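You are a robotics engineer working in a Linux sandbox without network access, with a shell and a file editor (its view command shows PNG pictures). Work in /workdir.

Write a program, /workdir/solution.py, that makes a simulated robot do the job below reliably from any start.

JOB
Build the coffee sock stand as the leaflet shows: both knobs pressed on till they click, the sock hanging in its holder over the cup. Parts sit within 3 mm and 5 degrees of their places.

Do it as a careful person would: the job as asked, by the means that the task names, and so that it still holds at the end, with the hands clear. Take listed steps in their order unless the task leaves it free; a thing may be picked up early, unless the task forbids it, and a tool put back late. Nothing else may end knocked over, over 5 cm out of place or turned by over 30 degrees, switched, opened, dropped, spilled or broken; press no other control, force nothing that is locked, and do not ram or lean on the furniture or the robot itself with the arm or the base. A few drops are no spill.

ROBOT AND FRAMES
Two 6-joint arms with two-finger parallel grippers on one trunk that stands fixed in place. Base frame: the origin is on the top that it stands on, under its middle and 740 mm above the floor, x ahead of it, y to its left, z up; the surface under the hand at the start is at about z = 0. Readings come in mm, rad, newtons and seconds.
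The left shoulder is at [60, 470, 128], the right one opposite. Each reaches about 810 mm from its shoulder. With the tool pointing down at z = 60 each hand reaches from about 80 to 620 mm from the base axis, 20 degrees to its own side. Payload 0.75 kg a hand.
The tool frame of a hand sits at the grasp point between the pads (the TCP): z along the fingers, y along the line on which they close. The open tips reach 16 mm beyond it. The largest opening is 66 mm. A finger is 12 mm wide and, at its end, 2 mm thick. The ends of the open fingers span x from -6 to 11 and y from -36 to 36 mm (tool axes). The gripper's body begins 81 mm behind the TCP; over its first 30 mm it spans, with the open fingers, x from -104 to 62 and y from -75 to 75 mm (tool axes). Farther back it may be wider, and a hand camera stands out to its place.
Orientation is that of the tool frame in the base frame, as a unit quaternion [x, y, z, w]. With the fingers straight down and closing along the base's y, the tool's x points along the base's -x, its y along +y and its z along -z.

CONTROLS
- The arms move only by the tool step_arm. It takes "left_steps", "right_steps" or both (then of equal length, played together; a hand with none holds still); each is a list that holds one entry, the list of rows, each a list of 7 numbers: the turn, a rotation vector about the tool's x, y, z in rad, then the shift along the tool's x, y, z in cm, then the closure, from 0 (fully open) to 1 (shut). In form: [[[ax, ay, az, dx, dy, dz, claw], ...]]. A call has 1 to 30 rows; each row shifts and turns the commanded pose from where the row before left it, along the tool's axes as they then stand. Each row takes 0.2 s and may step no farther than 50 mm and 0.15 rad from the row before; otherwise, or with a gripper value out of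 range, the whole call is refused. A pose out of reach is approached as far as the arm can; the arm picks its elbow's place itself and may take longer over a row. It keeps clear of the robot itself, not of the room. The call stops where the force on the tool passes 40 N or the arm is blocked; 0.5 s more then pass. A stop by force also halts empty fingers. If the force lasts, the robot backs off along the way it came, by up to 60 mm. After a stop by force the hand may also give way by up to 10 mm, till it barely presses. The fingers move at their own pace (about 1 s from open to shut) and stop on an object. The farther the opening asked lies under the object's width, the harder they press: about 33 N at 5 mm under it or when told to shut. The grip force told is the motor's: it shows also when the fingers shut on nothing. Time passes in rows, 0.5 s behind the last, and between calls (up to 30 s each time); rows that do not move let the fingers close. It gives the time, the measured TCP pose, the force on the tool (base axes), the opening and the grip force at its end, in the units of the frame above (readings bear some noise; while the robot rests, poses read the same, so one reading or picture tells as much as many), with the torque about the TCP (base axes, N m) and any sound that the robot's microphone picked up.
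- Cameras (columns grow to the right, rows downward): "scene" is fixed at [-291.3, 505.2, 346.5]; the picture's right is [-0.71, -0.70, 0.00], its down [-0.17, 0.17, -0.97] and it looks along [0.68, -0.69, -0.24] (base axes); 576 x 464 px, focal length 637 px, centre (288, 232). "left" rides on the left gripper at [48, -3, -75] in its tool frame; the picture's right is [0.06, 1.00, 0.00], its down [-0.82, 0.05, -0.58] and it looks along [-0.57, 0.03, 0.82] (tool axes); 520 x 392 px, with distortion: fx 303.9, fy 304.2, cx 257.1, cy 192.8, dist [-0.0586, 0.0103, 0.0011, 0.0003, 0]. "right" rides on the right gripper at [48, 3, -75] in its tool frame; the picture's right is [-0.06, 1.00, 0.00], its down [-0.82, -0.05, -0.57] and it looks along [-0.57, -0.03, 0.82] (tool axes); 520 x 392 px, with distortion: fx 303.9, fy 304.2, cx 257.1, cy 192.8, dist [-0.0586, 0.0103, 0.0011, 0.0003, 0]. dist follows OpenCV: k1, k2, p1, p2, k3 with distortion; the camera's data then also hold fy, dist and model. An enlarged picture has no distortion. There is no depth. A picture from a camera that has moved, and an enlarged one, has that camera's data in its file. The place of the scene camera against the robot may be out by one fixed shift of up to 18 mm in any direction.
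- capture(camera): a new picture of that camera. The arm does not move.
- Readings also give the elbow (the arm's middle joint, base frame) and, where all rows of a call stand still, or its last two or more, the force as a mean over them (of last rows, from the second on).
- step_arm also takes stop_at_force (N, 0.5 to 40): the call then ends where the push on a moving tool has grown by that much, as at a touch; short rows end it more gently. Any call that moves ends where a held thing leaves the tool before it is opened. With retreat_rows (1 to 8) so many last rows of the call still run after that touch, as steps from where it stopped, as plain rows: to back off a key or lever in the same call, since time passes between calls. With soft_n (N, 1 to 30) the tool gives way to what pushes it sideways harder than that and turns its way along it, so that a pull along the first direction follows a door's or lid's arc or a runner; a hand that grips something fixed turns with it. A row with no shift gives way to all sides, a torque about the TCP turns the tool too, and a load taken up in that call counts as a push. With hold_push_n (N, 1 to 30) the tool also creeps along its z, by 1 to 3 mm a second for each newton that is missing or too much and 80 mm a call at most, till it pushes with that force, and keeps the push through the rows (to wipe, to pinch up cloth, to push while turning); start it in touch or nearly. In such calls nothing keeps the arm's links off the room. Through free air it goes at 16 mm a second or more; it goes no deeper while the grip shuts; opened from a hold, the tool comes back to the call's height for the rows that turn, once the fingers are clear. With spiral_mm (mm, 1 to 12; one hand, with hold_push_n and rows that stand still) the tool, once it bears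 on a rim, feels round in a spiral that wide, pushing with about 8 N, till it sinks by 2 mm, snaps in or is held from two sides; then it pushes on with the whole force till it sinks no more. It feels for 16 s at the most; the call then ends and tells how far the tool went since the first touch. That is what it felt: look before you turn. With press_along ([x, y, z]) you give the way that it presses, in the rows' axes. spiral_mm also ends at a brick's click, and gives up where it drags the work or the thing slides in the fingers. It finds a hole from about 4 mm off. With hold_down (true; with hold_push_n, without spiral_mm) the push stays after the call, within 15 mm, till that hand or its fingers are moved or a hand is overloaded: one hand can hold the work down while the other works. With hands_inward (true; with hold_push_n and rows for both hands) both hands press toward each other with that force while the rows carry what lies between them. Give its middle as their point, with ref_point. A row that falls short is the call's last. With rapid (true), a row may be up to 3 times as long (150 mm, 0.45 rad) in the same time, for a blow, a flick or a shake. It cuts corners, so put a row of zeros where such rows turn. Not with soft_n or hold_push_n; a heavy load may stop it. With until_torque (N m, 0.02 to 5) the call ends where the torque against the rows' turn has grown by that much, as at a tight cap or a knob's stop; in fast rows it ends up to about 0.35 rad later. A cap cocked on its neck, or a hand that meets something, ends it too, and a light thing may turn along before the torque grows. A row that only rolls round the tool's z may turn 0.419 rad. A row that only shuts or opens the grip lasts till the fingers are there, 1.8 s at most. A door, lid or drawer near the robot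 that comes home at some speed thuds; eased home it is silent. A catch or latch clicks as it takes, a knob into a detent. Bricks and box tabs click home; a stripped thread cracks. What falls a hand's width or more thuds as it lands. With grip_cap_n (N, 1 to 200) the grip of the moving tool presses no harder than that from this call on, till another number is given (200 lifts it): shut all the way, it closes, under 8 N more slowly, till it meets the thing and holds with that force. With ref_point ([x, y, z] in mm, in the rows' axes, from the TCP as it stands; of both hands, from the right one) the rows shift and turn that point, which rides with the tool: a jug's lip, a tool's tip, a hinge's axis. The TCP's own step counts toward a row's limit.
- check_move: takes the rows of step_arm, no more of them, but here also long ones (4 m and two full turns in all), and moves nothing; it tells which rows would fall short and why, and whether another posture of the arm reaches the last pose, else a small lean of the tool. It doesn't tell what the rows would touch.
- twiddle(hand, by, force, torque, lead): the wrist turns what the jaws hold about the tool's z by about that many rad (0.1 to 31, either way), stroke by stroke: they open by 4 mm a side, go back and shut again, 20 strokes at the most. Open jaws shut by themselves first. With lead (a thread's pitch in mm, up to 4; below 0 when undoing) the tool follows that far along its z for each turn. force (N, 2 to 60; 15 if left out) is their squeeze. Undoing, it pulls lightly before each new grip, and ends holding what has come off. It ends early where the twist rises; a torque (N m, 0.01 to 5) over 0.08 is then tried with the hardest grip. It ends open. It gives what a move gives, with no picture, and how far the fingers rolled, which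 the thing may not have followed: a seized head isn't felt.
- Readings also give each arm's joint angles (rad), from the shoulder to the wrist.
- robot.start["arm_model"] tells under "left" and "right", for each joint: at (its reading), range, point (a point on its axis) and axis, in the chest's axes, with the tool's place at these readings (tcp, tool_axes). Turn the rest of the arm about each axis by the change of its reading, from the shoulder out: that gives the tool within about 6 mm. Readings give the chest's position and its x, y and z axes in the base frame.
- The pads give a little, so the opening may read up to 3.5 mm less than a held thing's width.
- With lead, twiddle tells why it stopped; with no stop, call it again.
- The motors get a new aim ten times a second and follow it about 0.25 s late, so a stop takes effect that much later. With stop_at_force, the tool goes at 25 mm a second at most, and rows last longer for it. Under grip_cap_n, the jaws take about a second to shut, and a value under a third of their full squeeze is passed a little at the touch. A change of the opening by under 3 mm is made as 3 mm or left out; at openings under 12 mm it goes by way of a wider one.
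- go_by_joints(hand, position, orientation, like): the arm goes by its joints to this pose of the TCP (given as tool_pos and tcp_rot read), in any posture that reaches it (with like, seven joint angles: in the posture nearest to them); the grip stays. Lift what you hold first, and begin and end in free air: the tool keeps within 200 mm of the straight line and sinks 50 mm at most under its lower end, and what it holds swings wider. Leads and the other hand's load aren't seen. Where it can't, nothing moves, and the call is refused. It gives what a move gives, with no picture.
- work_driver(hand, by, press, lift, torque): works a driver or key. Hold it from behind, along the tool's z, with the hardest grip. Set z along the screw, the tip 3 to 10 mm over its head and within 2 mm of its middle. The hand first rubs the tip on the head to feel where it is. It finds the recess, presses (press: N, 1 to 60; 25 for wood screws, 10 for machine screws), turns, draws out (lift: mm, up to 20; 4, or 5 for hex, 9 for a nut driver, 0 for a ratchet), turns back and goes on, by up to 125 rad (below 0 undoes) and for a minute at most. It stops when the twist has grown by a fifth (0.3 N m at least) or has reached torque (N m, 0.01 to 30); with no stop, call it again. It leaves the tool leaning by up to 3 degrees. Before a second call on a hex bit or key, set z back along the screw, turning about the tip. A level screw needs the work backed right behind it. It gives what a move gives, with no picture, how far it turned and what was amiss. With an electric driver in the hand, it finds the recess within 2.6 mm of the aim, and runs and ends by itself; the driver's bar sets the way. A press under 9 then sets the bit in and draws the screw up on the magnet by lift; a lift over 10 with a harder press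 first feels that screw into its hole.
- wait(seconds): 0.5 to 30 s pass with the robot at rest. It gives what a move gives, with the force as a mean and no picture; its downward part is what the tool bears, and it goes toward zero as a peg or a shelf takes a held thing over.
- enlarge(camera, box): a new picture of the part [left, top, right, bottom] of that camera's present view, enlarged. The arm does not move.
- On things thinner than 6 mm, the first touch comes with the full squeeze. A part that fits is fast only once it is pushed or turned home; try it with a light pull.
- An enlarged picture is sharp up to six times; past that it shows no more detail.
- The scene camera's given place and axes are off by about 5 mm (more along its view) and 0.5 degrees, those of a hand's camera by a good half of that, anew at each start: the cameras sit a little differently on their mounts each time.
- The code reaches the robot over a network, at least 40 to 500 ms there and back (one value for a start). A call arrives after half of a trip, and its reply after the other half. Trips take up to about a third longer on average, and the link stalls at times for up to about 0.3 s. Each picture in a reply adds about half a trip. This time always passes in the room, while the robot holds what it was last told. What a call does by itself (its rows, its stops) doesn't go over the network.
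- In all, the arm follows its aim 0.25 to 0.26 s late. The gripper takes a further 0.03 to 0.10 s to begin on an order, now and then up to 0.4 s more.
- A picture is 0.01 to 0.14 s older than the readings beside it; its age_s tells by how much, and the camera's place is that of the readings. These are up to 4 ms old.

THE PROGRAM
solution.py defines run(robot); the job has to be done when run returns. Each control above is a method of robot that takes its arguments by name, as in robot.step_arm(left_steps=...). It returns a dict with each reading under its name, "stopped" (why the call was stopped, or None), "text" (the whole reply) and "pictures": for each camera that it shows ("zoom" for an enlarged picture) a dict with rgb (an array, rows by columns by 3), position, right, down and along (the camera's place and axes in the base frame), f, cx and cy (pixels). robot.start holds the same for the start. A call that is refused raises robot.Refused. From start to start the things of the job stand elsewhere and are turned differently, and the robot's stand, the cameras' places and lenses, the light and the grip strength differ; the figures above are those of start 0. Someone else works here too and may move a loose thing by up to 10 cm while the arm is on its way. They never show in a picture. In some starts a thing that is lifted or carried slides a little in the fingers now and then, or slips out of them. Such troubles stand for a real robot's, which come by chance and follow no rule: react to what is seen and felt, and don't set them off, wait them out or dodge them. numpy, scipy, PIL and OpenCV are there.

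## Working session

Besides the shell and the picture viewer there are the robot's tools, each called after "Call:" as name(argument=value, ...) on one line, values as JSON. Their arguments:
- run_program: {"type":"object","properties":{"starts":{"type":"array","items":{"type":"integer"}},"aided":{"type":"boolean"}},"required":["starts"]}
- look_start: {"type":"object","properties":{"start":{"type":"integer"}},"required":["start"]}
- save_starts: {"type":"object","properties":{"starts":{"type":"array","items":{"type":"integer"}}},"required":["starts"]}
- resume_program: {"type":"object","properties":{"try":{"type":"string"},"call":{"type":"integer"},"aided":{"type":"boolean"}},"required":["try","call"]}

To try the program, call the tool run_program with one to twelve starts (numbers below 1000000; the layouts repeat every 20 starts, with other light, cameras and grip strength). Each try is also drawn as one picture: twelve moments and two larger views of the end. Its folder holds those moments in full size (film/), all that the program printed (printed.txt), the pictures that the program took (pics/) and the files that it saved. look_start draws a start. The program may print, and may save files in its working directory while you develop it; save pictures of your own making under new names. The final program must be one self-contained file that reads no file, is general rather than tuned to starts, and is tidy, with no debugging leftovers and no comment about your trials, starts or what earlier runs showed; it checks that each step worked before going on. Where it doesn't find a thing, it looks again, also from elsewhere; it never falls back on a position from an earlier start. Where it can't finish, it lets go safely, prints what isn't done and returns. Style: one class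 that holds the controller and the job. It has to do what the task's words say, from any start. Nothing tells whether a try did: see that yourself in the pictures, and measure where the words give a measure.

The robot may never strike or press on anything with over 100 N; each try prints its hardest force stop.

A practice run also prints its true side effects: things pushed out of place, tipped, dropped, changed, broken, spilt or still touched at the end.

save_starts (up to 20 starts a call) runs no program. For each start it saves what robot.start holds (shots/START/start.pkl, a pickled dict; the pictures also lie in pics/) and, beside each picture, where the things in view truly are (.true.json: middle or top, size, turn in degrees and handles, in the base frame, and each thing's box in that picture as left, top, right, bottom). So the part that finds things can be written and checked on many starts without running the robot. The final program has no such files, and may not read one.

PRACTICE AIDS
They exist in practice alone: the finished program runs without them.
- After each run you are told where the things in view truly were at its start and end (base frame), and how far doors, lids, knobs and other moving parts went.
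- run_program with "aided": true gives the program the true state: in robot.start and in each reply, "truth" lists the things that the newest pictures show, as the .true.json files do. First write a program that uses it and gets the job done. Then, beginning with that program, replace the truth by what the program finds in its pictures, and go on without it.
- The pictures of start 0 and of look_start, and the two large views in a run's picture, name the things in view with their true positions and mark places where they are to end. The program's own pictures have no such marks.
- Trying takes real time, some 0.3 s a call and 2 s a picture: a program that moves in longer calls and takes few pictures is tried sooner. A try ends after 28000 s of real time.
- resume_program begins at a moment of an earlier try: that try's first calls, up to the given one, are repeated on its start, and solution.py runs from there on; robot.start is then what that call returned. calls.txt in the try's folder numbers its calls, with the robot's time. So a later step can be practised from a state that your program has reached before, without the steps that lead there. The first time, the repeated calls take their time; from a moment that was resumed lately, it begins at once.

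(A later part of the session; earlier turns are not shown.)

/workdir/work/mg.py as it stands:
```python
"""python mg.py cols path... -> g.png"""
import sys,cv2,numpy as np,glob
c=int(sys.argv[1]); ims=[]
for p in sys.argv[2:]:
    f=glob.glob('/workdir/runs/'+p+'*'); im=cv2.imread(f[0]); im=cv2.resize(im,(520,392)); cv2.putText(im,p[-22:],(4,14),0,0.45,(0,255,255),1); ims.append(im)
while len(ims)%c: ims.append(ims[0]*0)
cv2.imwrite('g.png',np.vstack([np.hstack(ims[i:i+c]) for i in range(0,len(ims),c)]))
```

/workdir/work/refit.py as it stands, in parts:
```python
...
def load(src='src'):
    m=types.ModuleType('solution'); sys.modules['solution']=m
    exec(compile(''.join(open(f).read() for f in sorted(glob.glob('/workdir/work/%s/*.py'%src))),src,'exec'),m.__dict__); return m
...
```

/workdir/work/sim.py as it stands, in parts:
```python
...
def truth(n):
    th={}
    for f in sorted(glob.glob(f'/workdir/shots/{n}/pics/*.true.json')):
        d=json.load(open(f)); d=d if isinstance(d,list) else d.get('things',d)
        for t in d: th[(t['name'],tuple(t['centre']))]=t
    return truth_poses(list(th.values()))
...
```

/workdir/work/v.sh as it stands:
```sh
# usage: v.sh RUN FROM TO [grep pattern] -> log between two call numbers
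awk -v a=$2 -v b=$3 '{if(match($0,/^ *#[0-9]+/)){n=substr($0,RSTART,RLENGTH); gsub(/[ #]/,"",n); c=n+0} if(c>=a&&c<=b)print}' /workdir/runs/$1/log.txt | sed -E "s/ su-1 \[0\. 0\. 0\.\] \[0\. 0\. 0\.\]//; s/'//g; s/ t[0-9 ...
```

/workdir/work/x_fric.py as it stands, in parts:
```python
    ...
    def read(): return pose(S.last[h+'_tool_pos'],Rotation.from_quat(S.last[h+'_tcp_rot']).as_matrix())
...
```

```bash
cd /workdir/work; python mg.py 3 031_start113/m621_l_holder 031_start113/m640_l_holder 031_start130/m540_l_holder 031_start118/m555_l_holder 031_start110/m615_l_holder 031_start131/m393_l_holder;  W=150 sh v.sh 031_start113 605 684 "holder|sock|r [0-9]+ (sink|glide|settle|relax)" | awk '!(/FAIL/ && seen[$1 $3]++)'
```

```text
 #605 r 17 glide [298.6 -216.2 244. ] lag [2 -36 -7 5 5 5] F [1 0 -4] w 13.0 
 #606 r 3 glide [297.2 -219.7 254.3] lag [1 -35 -5 4 3 9] F [2 2 -2] w 13.0 
#607 R sock ok s0.81 n244 sl13 su0 [-0.4 0.1 -0.1] [0.8 -0.6 -0.5] -> (289.2 -152.6 236.2) y-80.0 t0.8 T(296 -187 197 -79 0)
#610 R sock ok s0.80 n245 sl4 su0 [0. 0.1 0.1] [-0.1 0.1 -0.2] -> (232.1 40.6 343.0) y-48.4 t0.2 T(256 14 303 -47 1)
#614 L holder ok s0.83 n282 sl7 su1 [0.1 -0.1 0.8] [-0.3 -0.2 -0.4] -> (233.0 41.7 205.5) y-163.7 t0.2 T(234 40 211 17 0)
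#615 R holder ok s0.80 n190 sl8 su1 [0.4 0.4 0.4] [-1. 0.1 0.3] -> (233.0 41.7 205.5) y-163.6 t0.2 T(234 40 211 17 0)
 #616 r 15 glide [275.7 -9.1 242.3] lag [1 -52 13 1 -8 5] F [4 10 4] w 13.0 
#617 R holder FAIL s0.83 n19 sl6 -> (233.0 41.7 205.5) y-163.6 t0.2 T(234 40 211 17 0)
#617 R sock ok s0.73 n224 sl4 su0 [0. -0. 0.1] [0. -0. -0.1] -> (233.8 44.2 224.8) y-48.7 t1.0 T(256 17 185 -47 0)
#618 L holder ok s0.70 n117 sl3 su1 [0.3 -0.2 0.4] [0.1 -1.1 -1. ] -> (233.0 41.7 205.5) y-163.6 t0.1 T(234 40 211 17 0)
#618 L sock ok s0.81 n489 sl6 su3 [1.2 -0.4 0.2] [-0.8 0.5 1.3] -> (233.1 44.6 225.9) y-48.4 t0.5 T(256 17 185 -47 0)
#621 L holder FAIL s0.44 n102 sl8 -> (233.0 41.7 205.5) y-163.6 t0.1 T(234 40 211 17 0)
#621 L sock ok s0.83 n491 sl8 su1 [0.2 0.3 0.3] [-2.7 -0.5 -1.2] -> (233.0 44.4 225.8) y-48.3 t0.5 T(256 17 185 -47 0)
#622 L sock ok s0.84 n492 sl4 su0 [0.1 -0. 0.5] [-1. 0.4 0.3] -> (233.0 44.4 225.8) y-48.2 t0.5 T(256 17 185 -47 0)
 #623 r 2 settle [274.7 -12.3 242.1] lag [2 -50 13 -3 -4 10] F [3 6 0] w 13.0 
 #624 r 4 sink [274.8 -13.1 239.1] lag [2 -26 8 -1 -4 10] F [0 -1 -1] w 13.0 
 #625 r 2 settle [275.8 -11.7 240.1] lag [2 -26 8 1 -13 1] F [0 -1 0] w 13.0 
 #626 r 4 sink [276.7 -9.6 242. ] lag [2 -18 10 1 -2 10] F [-1 -1 0] w 13.0 
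#627 L sock ok s0.83 n490 sl5 su0 [0. 0.1 0.3] [-0.3 0.1 0.1] -> (233.7 42.5 223.5) y-47.1 t0.6 T(259 14 183 -47 1)
MISFIT sock {beside: 1.1, over: 6.0, lean: 0.6, spin: 1.3} [0.8 0.8 6. ]
 #628 r 3 relax [276.7 -9.4 241. ] lag [2 -11 5 1 -2 4] F [-2 -3 0] w 13.0 
MISFIT sock {beside: 1.3, over: 4.9, lean: 0.7, spin: 1.3} [0.8 0.9 4.9]
 #629 r 4 glide [277.5 -8.8 257.4] lag [2 -10 -5 5 0 4] F [-3 -8 -5] w 13.0 
#630 R sock ok s0.69 n218 sl4 su1 [0.1 -0.5 0.7] [-0.7 -0.7 -0.1] -> (233.9 42.5 238.0) y-46.4 t1.6 T(259 15 199 -46 2)
#633 L holder ok s0.73 n144 sl7 su1 [0.1 0.1 0.3] [-0.4 -1.1 -0.5] -> (232.9 41.7 205.5) y-163.6 t0.2 T(234 40 211 17 0)
#634 R holder FAIL s0.63 n17 sl5 -> (232.9 41.7 205.5) y-163.6 t0.2 T(234 40 211 17 0)
 #635 r 3 glide [276.9 -8.3 243.8] lag [1 -46 19 3 -13 9] F [4 8 3] w 13.0 
#636 R holder FAIL s0.77 n17 sl5 -> (232.9 41.7 205.5) y-163.6 t0.2 T(235 40 211 17 0)
#636 R sock ok s0.71 n222 sl3 su1 [-0.5 0.4 -0.6] [0.6 0.4 0. ] -> (235.0 44.8 225.6) y-48.7 t1.2 T(259 16 185 -48 1)
#637 L holder ok s0.71 n121 sl3 su7 [0.2 -0.2 0.4] [0.9 -0.2 -1. ] -> (232.9 41.7 205.5) y-163.6 t0.2 T(235 40 211 17 0)
#637 L sock ok s0.85 n506 sl5 su1 [0.4 0. -0.1] [0.7 0.4 -0.2] -> (235.6 45.0 225.3) y-48.7 t1.1 T(259 16 185 -48 1)
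#640 L holder FAIL s0.47 n107 sl8 -> (232.9 41.7 205.5) y-163.6 t0.1 T(235 40 211 17 0)
#640 L sock ok s0.85 n491 sl8 su0 [0.2 0.3 0.2] [-1. 0.5 -0.1] -> (235.4 44.8 224.5) y-48.7 t1.2 T(259 16 185 -48 1)
#641 L sock ok s0.83 n483 sl4 su0 [0.1 0.1 0.3] [-0.6 0.3 0.3] -> (235.4 44.8 224.5) y-48.7 t1.2 T(259 16 185 -48 1)
 #642 r 3 settle [274.5 -10.3 239.6] lag [1 -46 12 1 -1 4] F [3 9 2] w 13.0 
 #643 r 2 settle [276.2 -11.5 239.5] lag [1 -46 12 1 -3 9] F [4 6 1] w 13.0 
 #644 r 2 settle [276. -12. 239.2] lag [1 -46 12 14 -6 4] F [2 4 -1] w 13.0 
 #645 r 2 settle [274.1 -11.1 239.1] lag [1 -46 12 9 -6 8] F [3 6 1] w 13.0 
 #646 r 4 sink [273.5 -10.7 238.6] lag [1 -21 10 5 -3 8] F [2 3 3] w 13.0 
 #647 r 2 settle [275.4 -11.6 238.7] lag [1 -21 10 3 -3 4] F [1 1 0] w 13.0 
 #648 r 4 sink [275.4 -11.6 238.7] lag [1 -15 10 3 -3 4] F [0 1 2] w 13.0 
 #649 r 4 sink [275.3 -11.7 238.3] lag [1 -10 9 3 -3 4] F [-2 -5 1] w 13.0 
 #650 r 4 sink [275.4 -11.5 237.3] lag [1 -7 9 3 -3 4] F [-2 0 3] w 13.0 
#651 L sock ok s0.84 n494 sl6 su2 [0.7 0.2 0.4] [-0.9 0.3 1.3] -> (233.2 41.6 219.4) y-48.8 t2.3 T(256 12 180 -48 2)
MISFIT sock {beside: 0.3, over: 1.9, lean: 2.3, spin: 0.4} [0.3 -0.1 1.9]
MISFIT sock {beside: 0.3, over: 1.9, lean: 2.3, spin: 0.4} [0.3 -0.1 1.9]
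 #652 r 3 relax [275.2 -11.3 237.7] lag [1 -7 5 3 -3 4] F [-2 -4 1] w 13.0 
 #654 r 7 glide [264.1 -31.9 271. ] lag [4 -51 -1 2 -3 3] F [0 0 -4] w 35.9 
#655 L holder ok s0.58 n102 sl3 su3 [0.2 -0.2 0.3] [1.3 0.4 -0.6] -> (232.9 41.7 205.5) y-163.6 t0.1 T(234 40 211 17 0)
#656 L sock ok s0.75 n524 sl8 su0 [0.1 0.2 -0.2] [-0.4 -0.3 1. ] -> (232.8 41.3 218.4) y-48.5 t0.2 T(257 13 178 -49 0)
MISFIT sock {beside: 0.5, over: 0.9, lean: 0.2, spin: 0.2} [-0.1 -0.4 0.9]
MISFIT sock {beside: 0.5, over: 0.9, lean: 0.2, spin: 0.2} [-0.1 -0.4 0.9]
#677 L holder ok s0.70 n151 sl12 su2 [-1.3 -0.8 0.2] [0.5 0.6 -1.6] -> (233.1 41.5 205.1) y-163.6 t1.1 T(234 40 211 17 0)
#677 L sock ok s0.88 n616 sl12 su0 [0.7 0.3 -0.2] [0.1 0.3 0.4] -> (233.2 40.2 218.6) y-48.8 t0.8 T(257 13 178 -49 0)
#682 R holder ok s0.85 n149 sl9 su2 [1.1 0.6 0.3] [-1.1 0.7 0.1] -> (232.9 41.6 205.0) y-163.5 t0.7 T(234 40 211 17 0)
#682 R sock ok s0.86 n548 sl5 su5 [-1.4 -0.9 0. ] [0.4 -0.2 -0.3] -> (233.2 40.3 218.3) y-48.7 t0.1 T(257 13 178 -49 0)
MISFIT sock {beside: 1.7, over: 1.0, lean: 0.1, spin: 0.3} [0.4 -1.6 1. ]
 holder (232.8 41.8 205.3) y-163.5 t0.6
 sock (233.2 40.3 218.3) y-48.7 t0.1
 sock board (238.4 -204.0 -0.1) y10.2 t0.1
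```

View /workdir/work/g.png

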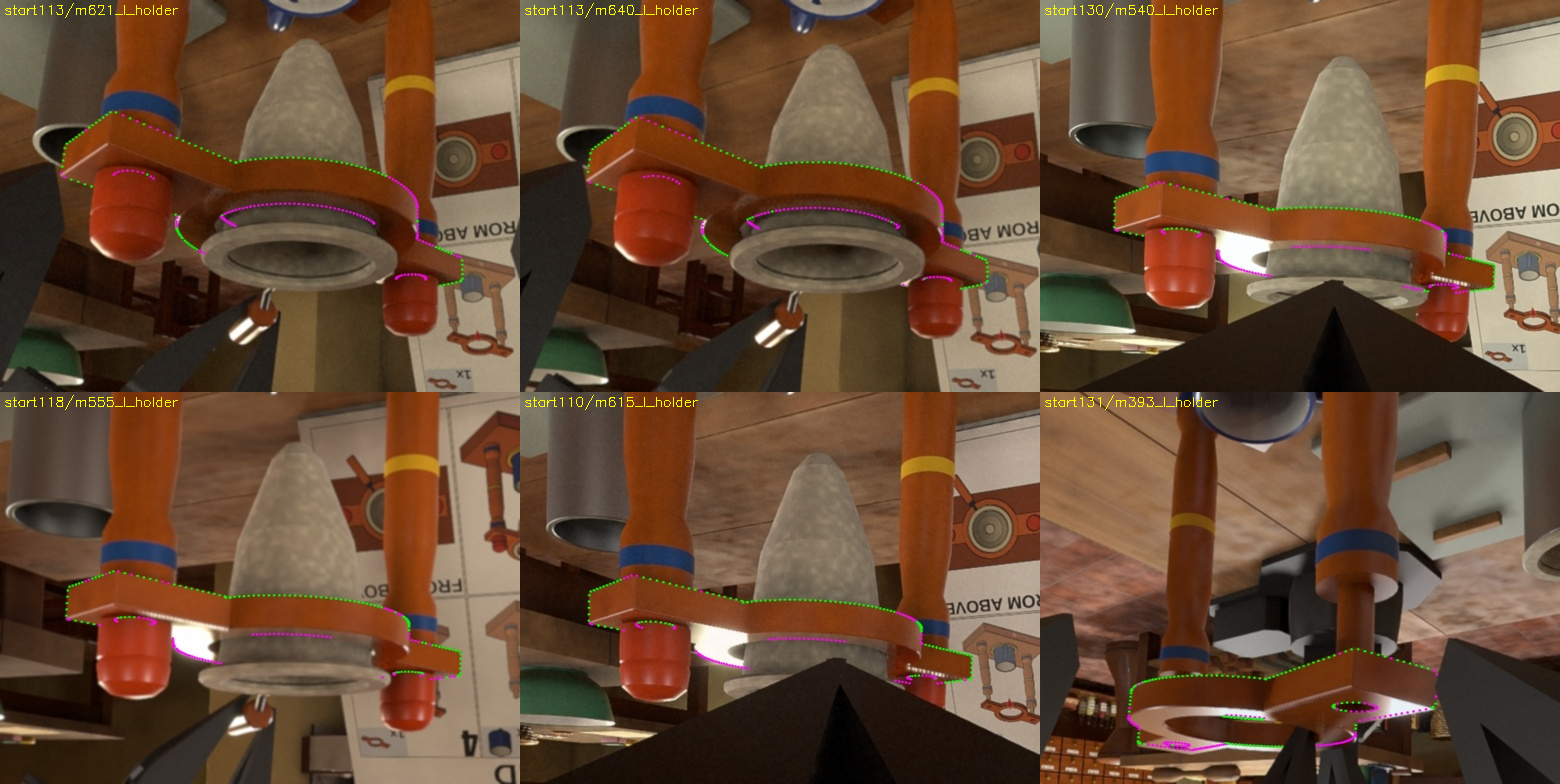

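```bash
cd /workdir/work; cat ev.py; cat > t28.py <<'E'
import glob,re,sys,pickle,numpy as np
np.set_printoptions(precision=1,suppress=True,linewidth=200)
D=[]
for run in sorted(sum([glob.glob('/workdir/runs/%s_*'%a) for a in sys.argv[1:]],[])):
    L=open(run+'/log.txt').read().split('\n')
    if 'DONE' not in L[-2:]: continue
    T=pickle.load(open(run+'/truth.pkl','rb')); last={}
    for n,ts in T:
        for t in ts: last[t['name']]=t
    s,h=last['coffee sock'],last['sock holder']; y=np.radians(s['yaw'])
    true=np.array(s['centre'][:2])-33.5*np.array([np.cos(y),np.sin(y)])-h['centre'][:2]
    M=[np.array(l.split('} [')[1].strip(']').split(),float)[:2] for l in L if l.startswith('MISFIT sock')]
    print(run[-12:],'true',true,'%.1f'%np.linalg.norm(true),'final',M[-1],'released',M[-2],'held',M[-4]); D.append([*true,*M[-1],*M[-2],*M[-4]])
D=np.array(D); print('mean',D.mean(0)); print('sd',D.std(0))
for k in (2,4,6): print('err',(D[:,:2]-D[:,k:k+2]).mean(0),(D[:,:2]-D[:,k:k+2]).std(0))
print(s,h)
E
python t28.py 026 027 031
```

```text
"""python ev.py RUN : end errors from the last truths (aided runs) + retries"""
import sys,glob,pickle,re,numpy as np
def d(a): a=np.radians(a); return np.array([np.cos(a),np.sin(a)])
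for run in sorted(glob.glob('/workdir/runs/%s*'%sys.argv[1])):
    log=open(run+'/log.txt').read(); last={}
    for n,tr in pickle.load(open(run+'/truth.pkl','rb')):
        names={t['name'] for t in tr}
        for nm in names:
            l=[t for t in tr if t['name']==nm and 'centre' in t]
            if len(l)>=len(last.get(nm,[])) : last[nm]=l
    out=''
    if last:
        b=last['sock stand base'][0]; y=(b['yaw']+90)%180-90; c=np.array(b['centre'][:2])
        for nm,off in (('little enamel cup',17.5),('coffee sock',32.7)):
            t=last[nm][0]; out+=' %s %.1f/%+.0f/t%d'%(nm[-4:],np.linalg.norm(t['centre'][:2]-off*d(t['yaw'])-c),(t['yaw']-y+65+180)%360-180,t['tilt'])
    marks=[(int(a),int(b)) for a,b in re.findall(r'SAVED (\d+) call (\d+)',log)]; end=int(re.findall(r'#(\d+) ',log)[-1])
    per={}
    for (a,b),(_,e) in zip(marks,marks[1:]+[(0,end)]): per.setdefault(a,[]).append(e-b)
    print(run[-8:],'DONE' if '\nDONE' in log else 'NOT ',out,'| sv',marks[0][1] if marks else '-',' '.join('%s:%s'%('b p1 p2 cup h k1 k2 s end'.split()[k],'+'.join(map(str,v))) for k,v in per.items()))
026_start100 true [ 0.7 -0. ] 0.7 final [0.3 0.5] released [0.3 0.7] held [0.3 0.7]
026_start101 true [ 1.2 -0.5] 1.3 final [0.9 0.6] released [-0.7 -0.2] held [-0.7 -0.2]
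026_start103 true [-0.6 -1.6] 1.7 final [ 0.1 -1.9] released [ 0.6 -0.7] held [-0.8  1.9]
026_start104 true [1.3 0.7] 1.5 final [1.3 1.2] released [0.5 2.3] held [0.5 2.3]
026_start105 true [ 1.5 -1.2] 1.9 final [ 0.9 -1.6] released [-0.2 -1.4] held [0.7 0.3]
026_start106 true [ 0.3 -1.3] 1.3 final [-0.4 -0.3] released [ 0.5 -0.1] held [ 0.5 -0.1]
026_start107 true [-1.  -1.7] 2.0 final [-0.9 -1.6] released [-0.5 -0.3] held [-1.9  0.3]
026_start108 true [-0.4 -1.4] 1.4 final [-1.3  0. ] released [-1.5  0.5] held [-1.5  0.5]
026_start109 true [-0.8 -1.5] 1.7 final [-1.  -0.7] released [-1.1 -0.4] held [-1.1 -0.4]
026_start111 true [ 1.3 -0.3] 1.3 final [1.2 0.4] released [1.4 1.8] held [1.4 1.8]
026_start112 true [ 0.7 -1.9] 2.0 final [ 0.9 -1.4] released [ 0.4 -0.3] held [0.9 1.7]
027_start113 true [-0.8 -1.5] 1.7 final [-0.7 -1.3] released [-0.9 -1. ] held [-0.8 -1.1]
027_start114 true [ 0.3 -0.3] 0.4 final [ 0.3 -0.3] released [0.3 0.3] held [0.1 1.3]
027_start115 true [1.7 1.1] 2.0 final [ 1.8 -0.2] released [0.4 0.8] held [-0.1  0.6]
027_start117 true [ 0.3 -1.3] 1.3 final [ 0.4 -1.9] released [ 0.6 -0.6] held [ 0.2 -0.1]
027_start118 true [-0.5  1.8] 1.9 final [-0.2  1.6] released [0.1 1.7] held [0.2 2.9]
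027_start125 true [ 0.7 -1.9] 2.0 final [ 0.1 -1.9] released [ 0.2 -0.4] held [-0.4 -0.7]
027_start131 true [0.7 0.1] 0.7 final [ 1.1 -0.6] released [1.1 0.3] held [0.9 1.2]
031_start110 true [-0.7 -0.3] 0.8 final [-0.4 -1.2] released [-0.5 -0.5] held [-0.   1.1]
031_start113 true [ 1.  -1.7] 2.0 final [ 0.4 -1.6] released [-0.1 -0.4] held [ 0.3 -0.1]
031_start114 true [ 0.3 -1.3] 1.3 final [ 0.4 -1.8] released [ 0.4 -0.3] held [0.5 0. ]
031_start116 true [ 0.7 -0.9] 1.2 final [ 0.1 -2.2] released [-0.4 -0.4] held [-1.   1.2]
031_start118 true [-0.5 -0.2] 0.5 final [-0.2 -0. ] released [-0.2  0.3] held [-0.1 -0. ]
031_start119 true [ 2.3 -0.3] 2.3 final [ 1.4 -0.9] released [0.2 0.1] held [0.6 0.3]
031_start125 true [ 0.9 -0.7] 1.2 final [ 1.3 -1.1] released [1.1 0. ] held [0.7 1.4]
031_start126 true [ 0.7 -0.9] 1.2 final [ 0.5 -0.9] released [ 0.5 -0.2] held [0.5 1.3]
031_start130 true [-0.8 -0.5] 1.0 final [-0.6 -0.8] released [-0.5 -0.3] held [ 0.2 -0. ]
031_start131 true [-0.7 -2.3] 2.4 final [ 0.  -1.9] released [-0.  -0.3] held [-0.1  0.4]
mean [ 0.4 -0.8  0.3 -0.8  0.1  0.   0.   0.7]
sd [0.9 0.9 0.8 1.  0.7 0.8 0.8 0.9]
err [ 0.1 -0. ] [0.4 0.7]
err [ 0.3 -0.8] [0.8 0.7]
err [ 0.4 -1.4] [0.8 0.9]
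{'name': 'coffee sock', 'centre': [265.0, -137.0, 178.0], 'size': [143.0, 76.0, 116.0], 'yaw': -45.0, 'tilt': 0, 'foot_top_z': [120.0, 236.0]} {'name': 'sock holder', 'centre': [242.0, -111.0, 211.0], 'size': [188.0, 96.0, 12.0], 'yaw': 19.0, 'tilt': 0, 'foot_top_z': [205.0, 217.0]}
```

```bash
cd /workdir/work; W=150 sh v.sh 031_start114 275 325 "cup|SAVED"; echo; W=150 sh v.sh 031_start125 200 250 "cup|SAVED"; echo;  W=150 sh v.sh 031_start131 225 355 "cup|SAVED"
```

```text
#278 L cup ok s0.70 n104 sl4 su0 [-0. -0.2 0. ] [0.1 -0.1 -0.1] -> (235.8 -107.2 52.4) y-46.1 t0.4 T(247 -116 82 -49 0)
#279 R cup ok s0.80 n182 sl4 su4 [0.5 0. -3.3] [-0.7 0.8 1.3] -> (235.6 -106.4 53.0) y-49.1 t0.2 T(247 -116 82 -49 0)
#282 R cup ok s0.85 n196 sl3 su1 [0.4 0. -0.3] [-0.4 0.3 -0.3] -> (235.5 -106.4 52.9) y-49.4 t0.2 T(247 -116 82 -49 1)
#292 R cup ok s0.78 n168 sl5 su2 [0.3 -0.4 -0.1] [1.1 1.4 -1.3] -> (234.8 -105.9 41.3) y-47.1 t1.6 T(248 -115 69 -47 2)
#299 R cup ok s0.76 n162 sl6 su0 [0.2 -0.1 -0.2] [-0.8 0.6 -0.2] -> (235.0 -106.9 31.1) y-46.6 t1.0 T(248 -117 59 -46 0)
MISFIT cup {beside: 1.0, over: 1.1, lean: 1.0, spin: 0.6} [0.4 -0.9 1.1]
MISFIT cup {beside: 1.0, over: 1.1, lean: 1.0, spin: 0.6} [0.4 -0.9 1.1]
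#304 R cup ok s0.75 n184 sl8 su2 [0.6 0.3 -3.6] [-1.4 0.6 0. ] -> (234.0 -106.1 30.5) y-49.4 t0.4 T(246 -116 59 -49 0)
MISFIT cup {beside: 0.8, over: 0.5, lean: 0.4, spin: 3.5} [-0.8 -0. 0.5]
MISFIT cup {beside: 0.8, over: 0.5, lean: 0.4, spin: 3.5} [-0.8 -0. 0.5]
=== SAVED 3 call 308
#311 R cup ok s0.69 n345 sl9 su1 [-0. 0.3 -0.1] [1.3 -0.6 0.7] -> (234.2 -106.3 30.9) y-49.5 t0.5 T(246 -116 59 -49 0)
MISFIT cup {beside: 0.7, over: 1.0, lean: 0.5, spin: 3.6} [-0.5 -0.4 1. ]
#314 R cup ok s0.81 n256 sl6 su1 [0.1 0.3 0.3] [-1.2 1.4 -1. ] -> (233.6 -105.7 30.8) y-49.3 t0.6 T(246 -116 59 -49 0)
#320 L cup ok s0.79 n211 sl6 su1 [0.1 0.5 -0.3] [-0.4 0. 0.7] -> (233.6 -105.8 31.1) y-49.4 t0.8 T(246 -116 59 -49 0)
MISFIT cup {beside: 1.3, over: 1.0, lean: 0.8, spin: 3.5} [-1.3 0.3 1. ]
MISFIT cup {beside: 1.3, over: 1.0, lean: 0.8, spin: 3.5} [-1.3 0.3 1. ]
PLAN cup left cost 2.9 az -60 dip 49 [-1.3 -0.9 1.3 0.4 0.5 -0.5] az -56 dip 48 [-1.3 -0.9 1.3 0.5 0.5 -0.7] 1.6s
#324 L cup ok s0.76 n194 sl7 su2 [-1.1 -0.1 -0.2] [0.2 -2.4 0.3] -> (233.5 -106.0 31.1) y-49.4 t0.6 T(246 -116 59 -49 0)

#203 L cup ok s0.80 n158 sl10 su1 [-1.3 0.9 0. ] [-0.2 -2.9 -0. ] -> (289.4 161.0 44.2) y-89.6 t1.5 T(297 145 74 -85 2)
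#206 L cup ok s0.68 n139 sl5 su0 [-0.3 0.2 -0. ] [-0.1 -0.3 -0. ] -> (229.7 -53.8 69.8) y-43.8 t1.1 T(249 -64 100 -39 1)
#212 L cup ok s0.70 n107 sl4 su0 [-0.2 0.1 -0. ] [-0. -0.2 -0.1] -> (231.1 -56.9 51.8) y-44.3 t0.7 T(251 -67 81 -40 1)
#213 R cup ok s0.81 n231 sl5 su7 [-0. -0.5 4.3] [-0.3 1.3 0.4] -> (230.7 -56.1 52.5) y-40.4 t0.7 T(251 -67 81 -40 1)
#216 R cup ok s0.74 n170 sl4 su1 [0.4 -0.1 0.7] [-0. 0.3 -0.4] -> (230.7 -56.0 52.4) y-40.1 t0.6 T(251 -66 81 -39 1)
#219 R cup ok s0.72 n159 sl4 su3 [0.2 -0.3 0.1] [-1. 0.1 -0.6] -> (230.2 -54.1 42.1) y-40.2 t0.6 T(250 -65 70 -40 1)
#223 R cup ok s0.65 n144 sl5 su2 [0.2 -0.4 0.1] [-0.9 0.5 0.2] -> (230.7 -52.6 31.2) y-40.2 t1.6 T(251 -64 60 -40 1)
MISFIT cup {beside: 0.4, over: 1.5, lean: 1.6, spin: 4.0} [0.3 0.3 1.5]
MISFIT cup {beside: 0.4, over: 1.5, lean: 1.6, spin: 4.0} [0.3 0.3 1.5]
#228 R cup ok s0.75 n183 sl8 su4 [0.4 -0.3 5.4] [-0.5 2. 0.1] -> (230.5 -52.1 30.3) y-39.0 t0.4 T(251 -62 59 -38 0)
MISFIT cup {beside: 1.3, over: 0.7, lean: 0.4, spin: 5.2} [0.1 1.3 0.7]
MISFIT cup {beside: 1.3, over: 0.7, lean: 0.4, spin: 5.2} [0.1 1.3 0.7]
=== SAVED 3 call 232
#235 R cup ok s0.73 n360 sl9 su0 [-0.1 0.1 0.2] [0.1 0.1 -0.6] -> (230.4 -52.1 30.3) y-38.9 t0.3 T(251 -62 59 -38 0)
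MISFIT cup {beside: 1.3, over: 0.7, lean: 0.3, spin: 5.3} [0.1 1.3 0.7]
#238 R cup ok s0.73 n228 sl7 su0 [-0. 0.2 0.2] [-0.4 0. -1.3] -> (230.4 -52.2 30.0) y-38.8 t0.3 T(251 -62 59 -38 0)
#244 L cup ok s0.78 n208 sl6 su1 [-0.2 0.4 0.1] [0.6 -1.4 0.1] -> (230.4 -52.4 31.1) y-38.7 t0.2 T(251 -62 59 -38 0)
MISFIT cup {beside: 2.0, over: 1.5, lean: 0.2, spin: 5.6} [-0.5 1.9 1.5]
MISFIT cup {beside: 2.0, over: 1.5, lean: 0.2, spin: 5.6} [-0.5 1.9 1.5]
PLAN cup right cost 4.3 az 101 dip 48 [0.9 -1.2 1.8 0.9 0.7 -1.5] az 96 dip 48 [0.9 -1.2 1.8 1. 0.6 -1.5] 2.1s
#250 R cup ok s0.85 n224 sl7 su2 [0.2 -0. -1.4] [0.2 1.6 -0.7] -> (230.4 -52.2 31.0) y-39.0 t0.3 T(251 -62 59 -38 0)

#225 L cup ok s0.71 n155 sl10 su1 [-1.5 -1. 0. ] [0. -0.8 0.8] -> (272.7 81.1 45.2) y-88.3 t1.7 T(275 64 75 -89 2)
#228 L cup ok s0.70 n151 sl4 su0 [-0. -0. 0.] [-0.2 0.2 0.1] -> (242.5 -110.2 67.4) y-45.8 t0.6 T(256 -123 96 -46 0)
#234 L cup ok s0.69 n114 sl3 su0 [-0. -0.1 0. ] [0. 0.1 0.1] -> (239.7 -114.2 52.7) y-46.0 t0.5 T(254 -127 81 -47 0)
#235 R cup ok s0.76 n194 sl4 su1 [0.2 -0.3 -0.9] [-0.1 0.7 -0.2] -> (239.5 -113.8 52.8) y-46.9 t0.5 T(254 -127 81 -47 0)
#238 R cup ok s0.74 n178 sl4 su5 [0.4 -0.1 -0.3] [-1.1 1.6 -0. ] -> (239.5 -113.5 53.2) y-47.2 t0.5 T(254 -127 81 -47 0)
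#243 R cup ok s0.67 n159 sl4 su2 [0.3 -0. -0.1] [-0.4 1.4 -0.4] -> (240.1 -112.2 39.4) y-45.9 t0.7 T(255 -126 67 -45 1)
#248 R cup ok s0.61 n144 sl6 su4 [-0.8 -1.7 -0.7] [1.4 -1.4 0.6] -> (239.8 -110.8 31.4) y-46.5 t1.3 T(255 -125 59 -46 1)
MISFIT cup {beside: 1.1, over: 1.5, lean: 1.3, spin: 0.3} [-0.1 1.1 1.5]
MISFIT cup {beside: 1.1, over: 1.5, lean: 1.3, spin: 0.3} [-0.1 1.1 1.5]
#253 R cup ok s0.62 n181 sl8 su4 [0.1 -0.3 -4.2] [-2.5 2.8 -0.1] -> (239.1 -111.0 31.5) y-50.3 t0.4 T(252 -125 59 -50 0)
MISFIT cup {beside: 2.0, over: 1.6, lean: 0.4, spin: 4.0} [-1.3 1.5 1.6]
MISFIT cup {beside: 2.0, over: 1.6, lean: 0.4, spin: 4.0} [-1.3 1.5 1.6]
=== SAVED 3 call 257
#261 R cup ok s0.66 n281 sl8 su0 [0.3 0.3 0.1] [0.1 0.6 -1.1] -> (239.0 -110.9 31.4) y-50.3 t0.3 T(252 -125 59 -50 0)
MISFIT cup {beside: 2.2, over: 1.5, lean: 0.3, spin: 4.0} [-1.5 1.7 1.5]
#265 R cup ok s0.72 n226 sl6 su0 [-0.1 0. -0.1] [-1. 0.5 -1.5] -> (238.6 -111.0 31.0) y-50.5 t0.3 T(252 -125 59 -50 0)
#271 L cup ok s0.77 n193 sl6 su0 [-0.1 -0. 0.1] [0.4 -0.8 -0.3] -> (238.6 -111.3 31.4) y-50.5 t0.3 T(252 -125 59 -50 0)
MISFIT cup {beside: 2.4, over: 1.4, lean: 0.3, spin: 4.2} [-1.9 1.4 1.4]
MISFIT cup {beside: 2.4, over: 1.4, lean: 0.3, spin: 4.2} [-1.9 1.4 1.4]
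PLAN cup left cost 2.6 az -60 dip 48 [-1.3 -0.9 1.3 0.4 0.5 -0.5] az -56 dip 48 [-1.3 -0.9 1.3 0.5 0.5 -0.6] 1.9s
#275 L cup ok s0.78 n238 sl7 su2 [-0.4 0.3 -0.6] [-0.3 0.2 -1.6] -> (238.6 -111.4 31.2) y-50.5 t0.3 T(252 -125 59 -50 0)
#277 L cup ok s0.68 n163 sl5 su2 [-0.3 0. -0. ] [0.7 0.3 -0.2] -> (238.6 -111.4 31.2) y-50.5 t0.4 T(252 -125 59 -50 0)
#290 L cup ok s0.66 n136 sl10 su2 [-1.2 -0.2 -0. ] [2.1 -1.1 -0.4] -> (241.2 -111.9 66.5) y-49.7 t1.3 T(254 -124 95 -49 1)
#293 L cup ok s0.74 n153 sl5 su0 [-0.1 0.1 -0. ] [0.1 -0.2 -0.1] -> (242.0 -113.6 73.5) y-46.3 t1.4 T(256 -125 103 -46 1)
#298 L cup ok s0.70 n116 sl4 su0 [-0. -0.1 0. ] [0.1 -0.2 -0.2] -> (239.8 -113.7 52.7) y-46.0 t0.2 T(254 -126 81 -45 0)
#299 R cup ok s0.77 n220 sl4 su0 [0.2 0.2 0.3] [0.2 0. -0.7] -> (239.9 -114.0 52.5) y-45.9 t0.2 T(254 -126 81 -45 0)
#302 R cup ok s0.72 n176 sl4 su5 [0.2 -0.4 -0. ] [-0.9 1.6 -0.4] -> (239.6 -113.7 52.6) y-46.0 t0.1 T(254 -126 81 -45 0)
#312 R cup ok s0.67 n158 sl6 su1 [0.2 -0.4 0.1] [-0.7 1.3 -0.8] -> (240.7 -113.5 42.8) y-47.0 t1.1 T(255 -126 71 -46 1)
#317 R cup FAIL s0.70 n162 sl6 su132 [-4.6 -3.4 5.2] [3.3 -4.7 -2.8] -> (239.9 -112.7 34.4) y-47.6 t2.0 T(258 -128 63 -42 5)
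#317 R cup ok s0.70 n162 sl8 su23 [-4.7 -3.5 5.3] [3.3 -4.7 -2.8] -> (244.5 -118.2 33.9) y-42.9 t4.8 T(258 -128 63 -42 5)
MISFIT cup {beside: 6.8, over: 4.0, lean: 4.8, spin: 3.4} [4. -5.6 4. ]
MISFIT cup {beside: 6.7, over: 3.9, lean: 4.9, spin: 3.4} [4.4 -5.1 3.9]
#320 L cup ok s0.61 n127 sl4 su4 [-1.6 0.2 -0.1] [-1. -1.3 -0.4] -> (243.4 -113.8 45.2) y-42.9 t4.2 T(257 -125 75 -41 4)
#326 L cup ok s0.71 n108 sl3 su2 [-0.9 -0. -0. ] [0.1 -1.1 -0.2] -> (240.2 -113.9 54.9) y-46.6 t0.9 T(255 -126 83 -45 1)
#327 R cup ok s0.80 n221 sl4 su2 [-0.1 -0.3 1.1] [0.1 0. -0.5] -> (240.3 -114.1 54.8) y-46.0 t1.0 T(255 -126 83 -45 1)
#330 R cup ok s0.71 n151 sl4 su1 [0.2 -0.2 0.3] [-0.7 1. -1.3] -> (240.4 -113.9 54.7) y-45.8 t1.0 T(255 -126 83 -45 1)
#343 R cup ok s0.68 n145 sl6 su1 [0. -0.3 0.5] [-0.5 0.3 -0.9] -> (240.8 -113.6 41.0) y-44.9 t0.7 T(256 -126 69 -44 1)
#349 R cup ok s0.63 n132 sl6 su0 [-0.1 -0.2 0.3] [-0.8 -0.1 -1. ] -> (239.4 -111.7 30.6) y-46.3 t1.7 T(255 -125 59 -45 1)
MISFIT cup {beside: 1.5, over: 0.7, lean: 1.7, spin: 0.0} [-1.1 0.9 0.7]
MISFIT cup {beside: 1.5, over: 0.7, lean: 1.7, spin: 0.0} [-1.1 0.9 0.7]
#354 R cup ok s0.73 n186 sl8 su2 [0.1 -0.5 -0.3] [0.1 2.7 0.3] -> (240.8 -111.0 30.7) y-46.5 t0.4 T(255 -122 59 -46 0)
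MISFIT cup {beside: 2.3, over: 0.8, lean: 0.4, spin: 0.2} [0.2 2.3 0.8]
MISFIT cup {beside: 2.3, over: 0.8, lean: 0.4, spin: 0.2} [0.2 2.3 0.8]
```

```bash
cd /workdir/work; W=140 sh v.sh 031_start129 126 235 "post|l [0-9]+ (sink|glide|settle|relax)|base" | awk '!(/FAIL/ && seen[$1 $3]++)' | sed 's/ w 25.*//'
```

```text
#128 R base ok s0.86 n331 sl10 su1 [0.1 -0.4 -0.4] [0.6 -0.6 -0.9] -> (237.1 -76.3 -0.2) y-162.5 t0.4 T(235 -74 18 -163 0)
 #129 l 4 glide [307.5 -51.1 237.3] lag [4 13 2 -12 -5 8] F [1 -2 3]
#130 L post ok s0.75 n153 sl10 su1 [-1.2 -0.4 -0. ] [0.8 -2.4 1.2] -> (309.4 -55.2 64.2) y-72.4 t0.6 T(308 -54 156 -164 1)
#131 R base ok s0.87 n325 sl4 su4 [0.1 -0.3 -0.2] [0.7 0.5 0.1] -> (237.1 -76.1 -0.1) y-162.5 t0.4 T(235 -74 18 -163 0)
#131 R post ok s0.86 n165 sl11 su1 [1. -0.7 0.1] [-0.3 -4.2 2.8] -> (310.1 -55.9 64.5) y-72.4 t0.8 T(308 -54 156 -164 1)
#134 R base FAIL s0.32 n133 sl11 -> (237.0 -76.1 -0.1) y-162.5 t0.4 T(235 -74 18 -163 0)
#134 R post ok s0.97 n193 sl11 su3 [1.6 1.4 -0. ] [5.1 -2.8 3.8] -> (310.1 -55.5 64.2) y-72.5 t0.6 T(308 -54 156 -164 1)
 #135 l 4 sink [308.3 -52.5 231.8] lag [4 11 0 -11 -2 6] F [0 2 0]
 #136 l 4 sink [309.1 -52.9 227.8] lag [3 11 0 -11 -2 6] F [0 1 1]
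#137 R post ok s0.95 n200 sl6 su2 [1.1 1.4 0.1] [5.1 -3. 4.3] -> (310.1 -54.6 54.6) y-72.6 t0.4 T(309 -54 147 -164 0)
 #138 l 2 settle [309.2 -52.9 227.9] lag [3 11 0 -11 -2 5] F [0 2 0]
 #139 l 4 sink [309.3 -53.3 223. ] lag [3 10 0 -11 -4 5] F [-3 7 -3]
 #140 l 4 sink [309.8 -54.1 219.8] lag [3 10 0 -11 -2 5] F [0 2 2]
 #141 l 4 sink [309.8 -54.1 219.8] lag [3 17 0 -11 -2 5] F [-1 2 4]
 #142 l 4 sink [310.1 -54.8 220.8] lag [3 23 4 -11 -2 5] F [-3 8 3]
#143 R post ok s0.90 n189 sl7 su2 [1.2 1.3 -0. ] [4.8 -2.1 3.6] -> (308.8 -55.0 47.4) y-71.7 t1.2 T(308 -55 139 -163 1)
MISFIT post {beside: 1.6, over: 17.5, lean: 1.2, spin: 0.0} [0.4 -1.2 17.5]
 #144 l 3 relax [310.3 -55. 220.5] lag [3 7 7 -6 -5 8] F [-2 3 4]
MISFIT post {beside: 1.4, over: 17.2, lean: 1.3, spin: 0.0} [0.3 -1. 17.2]
 #145 l 5 glide [311.9 -53.1 244.6] lag [2 7 -5 -10 -2 -2] F [-5 11 -7]
#146 L post ok s0.86 n118 sl7 su0 [0.2 0.1 0. ] [-0.1 -0.1 -0.3] -> (311.5 -51.2 71.1) y-71.6 t1.7 T(312 -52 163 -163 1)
#149 R base ok s0.86 n329 sl7 su0 [0.1 -0.3 -0.1] [0.1 0.2 -0.6] -> (236.8 -75.9 -0.2) y-162.6 t0.4 T(235 -74 18 -163 0)
 #150 l 3 glide [308.2 -53. 224.4] lag [2 -33 9 -18 -7 13] F [5 -11 3]
#151 L post ok s0.78 n158 sl6 su1 [-1.1 -0.5 0. ] [0.9 -1.9 1.3] -> (307.3 -53.4 51.0) y-72.4 t1.0 T(307 -53 143 -164 1)
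#152 R base ok s0.88 n316 sl4 su0 [0.1 -0.2 -0. ] [0.1 -0.1 -0. ] -> (236.7 -76.0 -0.2) y-162.6 t0.4 T(235 -74 18 -163 0)
#152 R post ok s0.88 n172 sl8 su1 [0.9 -0.7 -0.1] [-1.1 -3.8 2.7] -> (307.4 -53.6 51.1) y-72.4 t1.0 T(307 -53 143 -164 1)
#155 R base FAIL s0.32 n133 sl10 -> (236.7 -75.9 -0.2) y-162.6 t0.4 T(235 -74 18 -163 0)
#155 R post ok s0.94 n193 sl9 su2 [1. 1.3 0.1] [5.3 -2.5 4. ] -> (307.5 -53.3 51.0) y-72.4 t1.0 T(307 -53 143 -164 1)
#156 R post ok s0.95 n194 sl5 su1 [0.8 1.2 0.1] [4.3 -2.6 3.6] -> (307.5 -53.3 51.0) y-72.4 t1.1 T(307 -53 143 -164 1)
 #157 l 2 settle [307.2 -53.1 225.8] lag [2 -26 -1 -11 2 9] F [6 -12 2]
 #158 l 2 settle [306.6 -53.4 225.9] lag [2 -26 -1 -7 2 7] F [4 -9 1]
 #159 l 3 settle [307.2 -52.7 225. ] lag [7 -26 -3 -9 2 1] F [5 -9 0]
 #160 l 2 settle [308. -52.4 225. ] lag [5 -26 -3 -7 2 6] F [5 -9 2]
 #161 l 4 sink [309.3 -51.2 225.2] lag [3 -1 -1 -11 -3 4] F [-1 5 -3]
 #162 l 3 settle [308.8 -51.6 225.7] lag [3 -1 0 -7 -9 0] F [-4 8 -4]
 #163 l 2 settle [308.9 -52.1 226.1] lag [3 -1 0 -6 -9 3] F [-2 3 -1]
 #164 l 4 sink [309.6 -53. 226.8] lag [3 6 0 -7 -2 1] F [-1 0 1]
 #165 l 2 settle [308.6 -51.7 225.7] lag [3 6 0 -6 0 -1] F [-2 2 0]
 #166 l 2 settle [308.8 -52. 225.9] lag [3 6 0 -6 -7 6] F [-2 3 1]
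 #167 l 4 sink [310.8 -52.1 225.3] lag [1 11 0 -9 -2 4] F [0 1 2]
 #168 l 3 settle [310.3 -51.4 222.8] lag [1 8 0 -9 -2 -1] F [-1 2 0]
 #169 l 2 settle [310.6 -51.8 223.1] lag [1 8 0 -9 -8 4] F [-1 2 1]
 #170 l 4 sink [310.5 -52.4 222.2] lag [1 13 0 -7 -6 4] F [-1 2 1]
 #171 l 4 sink [311.1 -53.4 219.8] lag [1 15 0 -7 -2 4] F [-1 2 1]
 #172 l 4 sink [310.5 -54.8 219.8] lag [3 20 2 -7 1 4] F [-5 9 2]
 #173 l 4 sink [310.5 -54.8 219.8] lag [3 27 2 -7 1 4] F [0 0 6]
 #174 l 4 sink [311.2 -55.9 219.4] lag [3 31 2 -7 8 6] F [0 -1 11]
#175 R post ok s0.88 n188 sl9 su6 [2. 1.4 -0.2] [4.9 0.5 5.1] -> (310.4 -56.1 47.4) y-72.1 t1.0 T(310 -56 139 -163 1)
MISFIT post {beside: 3.6, over: 17.6, lean: 1.0, spin: 0.0} [2.1 -2.5 17.6]
 #176 l 3 relax [311.7 -55.2 220.5] lag [2 9 4 -3 1 4] F [-2 5 2]
MISFIT post {beside: 3.6, over: 18.2, lean: 1.0, spin: 0.0} [2.1 -2.6 18.2]
 #177 l 5 glide [311.6 -54.2 242.5] lag [4 12 -15 -6 7 0] F [-4 10 -6]
#178 L post ok s0.82 n111 sl6 su1 [1. 0.4 -0. ] [-0.9 2.2 -1. ] -> (310.8 -53.8 69.6) y-71.9 t1.3 T(310 -54 160 -163 1)
#182 R base ok s0.88 n406 sl7 su0 [0.3 0.1 0.1] [-0. 0.7 0.2] -> (236.7 -75.7 -0.2) y-162.7 t0.3 T(235 -74 18 -163 0)
 #183 l 3 glide [307.1 -53.5 227.2] lag [2 -30 7 -6 -7 5] F [6 -11 3]
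#184 L post ok s0.76 n155 sl6 su0 [-0.5 -0.2 0. ] [0.1 -0.3 1.1] -> (305.9 -54.2 54.1) y-72.8 t1.1 T(306 -54 146 -164 1)
#185 R base ok s0.86 n380 sl3 su0 [0.2 -0. -0. ] [-0. 0.2 -0.1] -> (236.7 -75.7 -0.2) y-162.7 t0.3 T(235 -74 18 -163 0)
#185 R post ok s0.86 n173 sl8 su1 [1.2 -0.6 -0.1] [-2.1 -3.4 2.6] -> (305.8 -54.2 53.9) y-72.8 t1.1 T(306 -54 146 -164 1)
#188 R base ok s0.73 n261 sl9 su1 [-0.2 0.1 0.3] [0.3 0.1 -1.3] -> (236.7 -75.6 -0.3) y-162.6 t0.3 T(235 -74 18 -163 0)
#188 R post ok s0.81 n167 sl6 su1 [0.9 0.6 -0. ] [1.3 -3.4 2.4] -> (305.3 -54.6 54.1) y-72.8 t1.2 T(306 -54 146 -164 1)
#189 R post ok s0.81 n165 sl4 su1 [0.8 0.5 -0. ] [1. -2.1 1.7] -> (305.2 -54.6 54.1) y-72.8 t1.2 T(306 -54 146 -164 1)
 #190 l 3 settle [307. -53.7 228.3] lag [3 -28 7 -11 -9 13] F [6 -10 2]
 #191 l 4 sink [306.3 -53.8 225.5] lag [3 -3 -2 -6 -2 2] F [0 1 -1]
 #192 l 4 sink [306.6 -54.4 225.9] lag [3 4 -2 -6 2 2] F [2 -6 3]
 #193 l 4 sink [307. -54.1 225.8] lag [3 11 -2 -9 2 4] F [-2 2 0]
#194 R post ok s0.84 n169 sl6 su2 [0.9 0.4 0.1] [0.5 -3.7 2.2] -> (307.8 -54.8 52.3) y-74.1 t0.9 T(307 -54 144 -165 1)
MISFIT post {beside: 1.9, over: 22.6, lean: 0.9, spin: 0.0} [-0.1 -1.6 22.6]
 #195 l 3 relax [307.4 -54. 225.6] lag [2 9 -2 -9 2 4] F [2 -3 3]
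MISFIT post {beside: 2.0, over: 22.5, lean: 1.2, spin: 0.0} [1.8 -0.6 22.5]
 #196 l 4 glide [307.4 -53.2 246.2] lag [2 9 -3 -5 -2 2] F [-5 11 -6]
#197 L post ok s0.81 n110 sl6 su1 [0.8 0.2 0.1] [-0.3 1.8 -0.1] -> (309.1 -52.5 72.8) y-73.8 t1.4 T(308 -53 164 -165 1)
#200 R base ok s0.84 n304 sl6 su0 [-0. -0.2 -0.1] [0.1 -0. -0.6] -> (236.5 -75.5 -0.4) y-162.5 t0.3 T(235 -74 18 -163 0)
 #201 l 3 glide [306.1 -52.4 226.2] lag [6 -29 9 -12 -9 1] F [6 -12 3]
#202 L post ok s0.74 n151 sl6 su1 [-0.9 -0.5 -0. ] [0.8 -1. 1.4] -> (306.3 -53.1 52.9) y-72.7 t0.9 T(307 -52 144 -164 1)
#203 R base ok s0.89 n304 sl3 su0 [0. 0.1 0.1] [-0.1 -0.2 0.3] -> (236.5 -75.5 -0.4) y-162.5 t0.3 T(235 -74 18 -163 0)
#203 R post ok s0.85 n165 sl7 su1 [1.4 -0.7 -0.1] [0. -2.7 2.1] -> (307.1 -53.0 52.9) y-72.7 t0.9 T(307 -52 144 -164 1)
#206 R base FAIL s0.31 n136 sl9 -> (236.5 -75.5 -0.4) y-162.5 t0.3 T(235 -74 18 -163 0)
#206 R post ok s0.95 n192 sl9 su2 [1.3 1.6 0.1] [5. -1.6 4. ] -> (307.2 -52.4 52.6) y-72.7 t1.1 T(307 -52 144 -164 1)
#207 R post ok s0.95 n191 sl4 su2 [0.9 1.4 0.2] [3.7 -2.3 3.5] -> (307.2 -52.4 52.6) y-72.7 t1.1 T(307 -52 144 -164 1)
 #208 l 2 settle [306.6 -52.3 226. ] lag [6 -29 9 -12 -14 1] F [1 -4 -3]
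 #209 l 2 settle [307.5 -52.9 225.9] lag [6 -26 0 -14 -2 9] F [5 -11 2]
 #210 l 2 settle [306.7 -52.2 225. ] lag [6 -26 -1 -12 2 13] F [2 -6 -3]
 #211 l 4 sink [306.8 -51.7 224.1] lag [4 -1 -3 -7 1 5] F [-2 3 -3]
 #212 l 2 settle [306.8 -51.7 224.1] lag [4 -1 -3 -7 -9 5] F [-1 1 -1]
 #213 l 2 settle [308.4 -53.6 225.8] lag [4 -1 -3 -9 2 5] F [2 -4 3]
 #214 l 2 settle [306.2 -50.7 223.3] lag [4 -1 -3 -7 -4 -1] F [-4 7 -4]
 #215 l 2 settle [306.9 -51.8 224.3] lag [4 -1 -3 -7 -13 8] F [-4 6 -4]
 #216 l 4 sink [308.1 -53.2 225.5] lag [4 6 -3 -9 -2 6] F [0 0 2]
 #217 l 2 settle [307.1 -51.6 224.1] lag [4 6 -3 -9 -1 -1] F [-4 6 -1]
 #218 l 2 settle [307.9 -52.9 225.3] lag [4 6 -3 -9 -2 6] F [1 -4 2]
 #219 l 2 settle [306.9 -51.8 224.3] lag [4 6 -3 -7 1 5] F [-2 5 -2]
 #220 l 4 sink [306.7 -52.3 224.5] lag [4 12 -3 -5 3 3] F [-1 2 1]
 #221 l 4 sink [306.7 -52.3 221.3] lag [4 14 -3 -5 0 3] F [-1 0 1]
 #222 l 2 settle [308.1 -53.1 219.6] lag [4 10 -3 -10 -4 5] F [0 3 0]
 #223 l 2 settle [308.4 -52.9 219.6] lag [4 10 -3 -12 -4 5] F [-3 7 -4]
 #224 l 4 sink [309.1 -53.5 218.9] lag [4 16 -5 -14 3 7] F [-1 0 3]
 #225 l 4 sink [309.3 -54.2 214.4] lag [3 16 -7 -9 5 2] F [-1 2 1]
 #226 l 4 sink [309.3 -54.3 213.2] lag [3 17 -7 -9 5 2] F [0 1 2]
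#227 R post ok s0.90 n181 sl9 su2 [1.3 1.3 0. ] [3.4 -1.7 4.9] -> (307.9 -53.5 40.9) y-72.1 t1.6 T(308 -54 132 -163 2)
MISFIT post {beside: 0.8, over: 11.3, lean: 1.6, spin: 0.0} [-0.1 -0.3 11.3]
MISFIT post {beside: 0.8, over: 11.3, lean: 1.6, spin: 0.0} [-0.1 -0.3 11.3]
 #228 l 4 glide [306.8 -51.5 203.3] lag [5 -11 11 -15 -8 14] F [4 -8 6]
MISFIT post {beside: 0.9, over: 0.8, lean: 0.4, spin: 0.0} [0.2 -0.8 0.8]
 #229 l 4 sink [307.6 -52.4 202.5] lag [4 12 5 -11 6 12] F [3 -6 10]
 #230 l 4 sink [307.2 -52.6 202.6] lag [4 16 5 -8 6 2] F [1 -1 4]
 #231 l 4 sink [306.9 -52.8 202.6] lag [4 19 5 -6 6 0] F [0 -1 6]
 #232 l 4 sink [307.5 -52.2 202.4] lag [2 23 5 -4 4 0] F [-2 5 4]
 #233 l 4 sink [307.4 -52.2 202.4] lag [2 26 5 -3 4 -2] F [-1 2 5]
#234 R post ok s0.88 n176 sl8 su3 [1.3 0.5 0. ] [2.9 -0.1 3.6] -> (309.1 -54.5 30.6) y-73.1 t0.4 T(307 -53 121 -164 1)
MISFIT post {beside: 2.2, over: 0.9, lean: 0.4, spin: 0.0} [1.4 -1.6 0.9]
 #235 l 3 relax [307.4 -51.9 202.5] lag [2 9 5 -4 2 0] F [3 -5 8]
```

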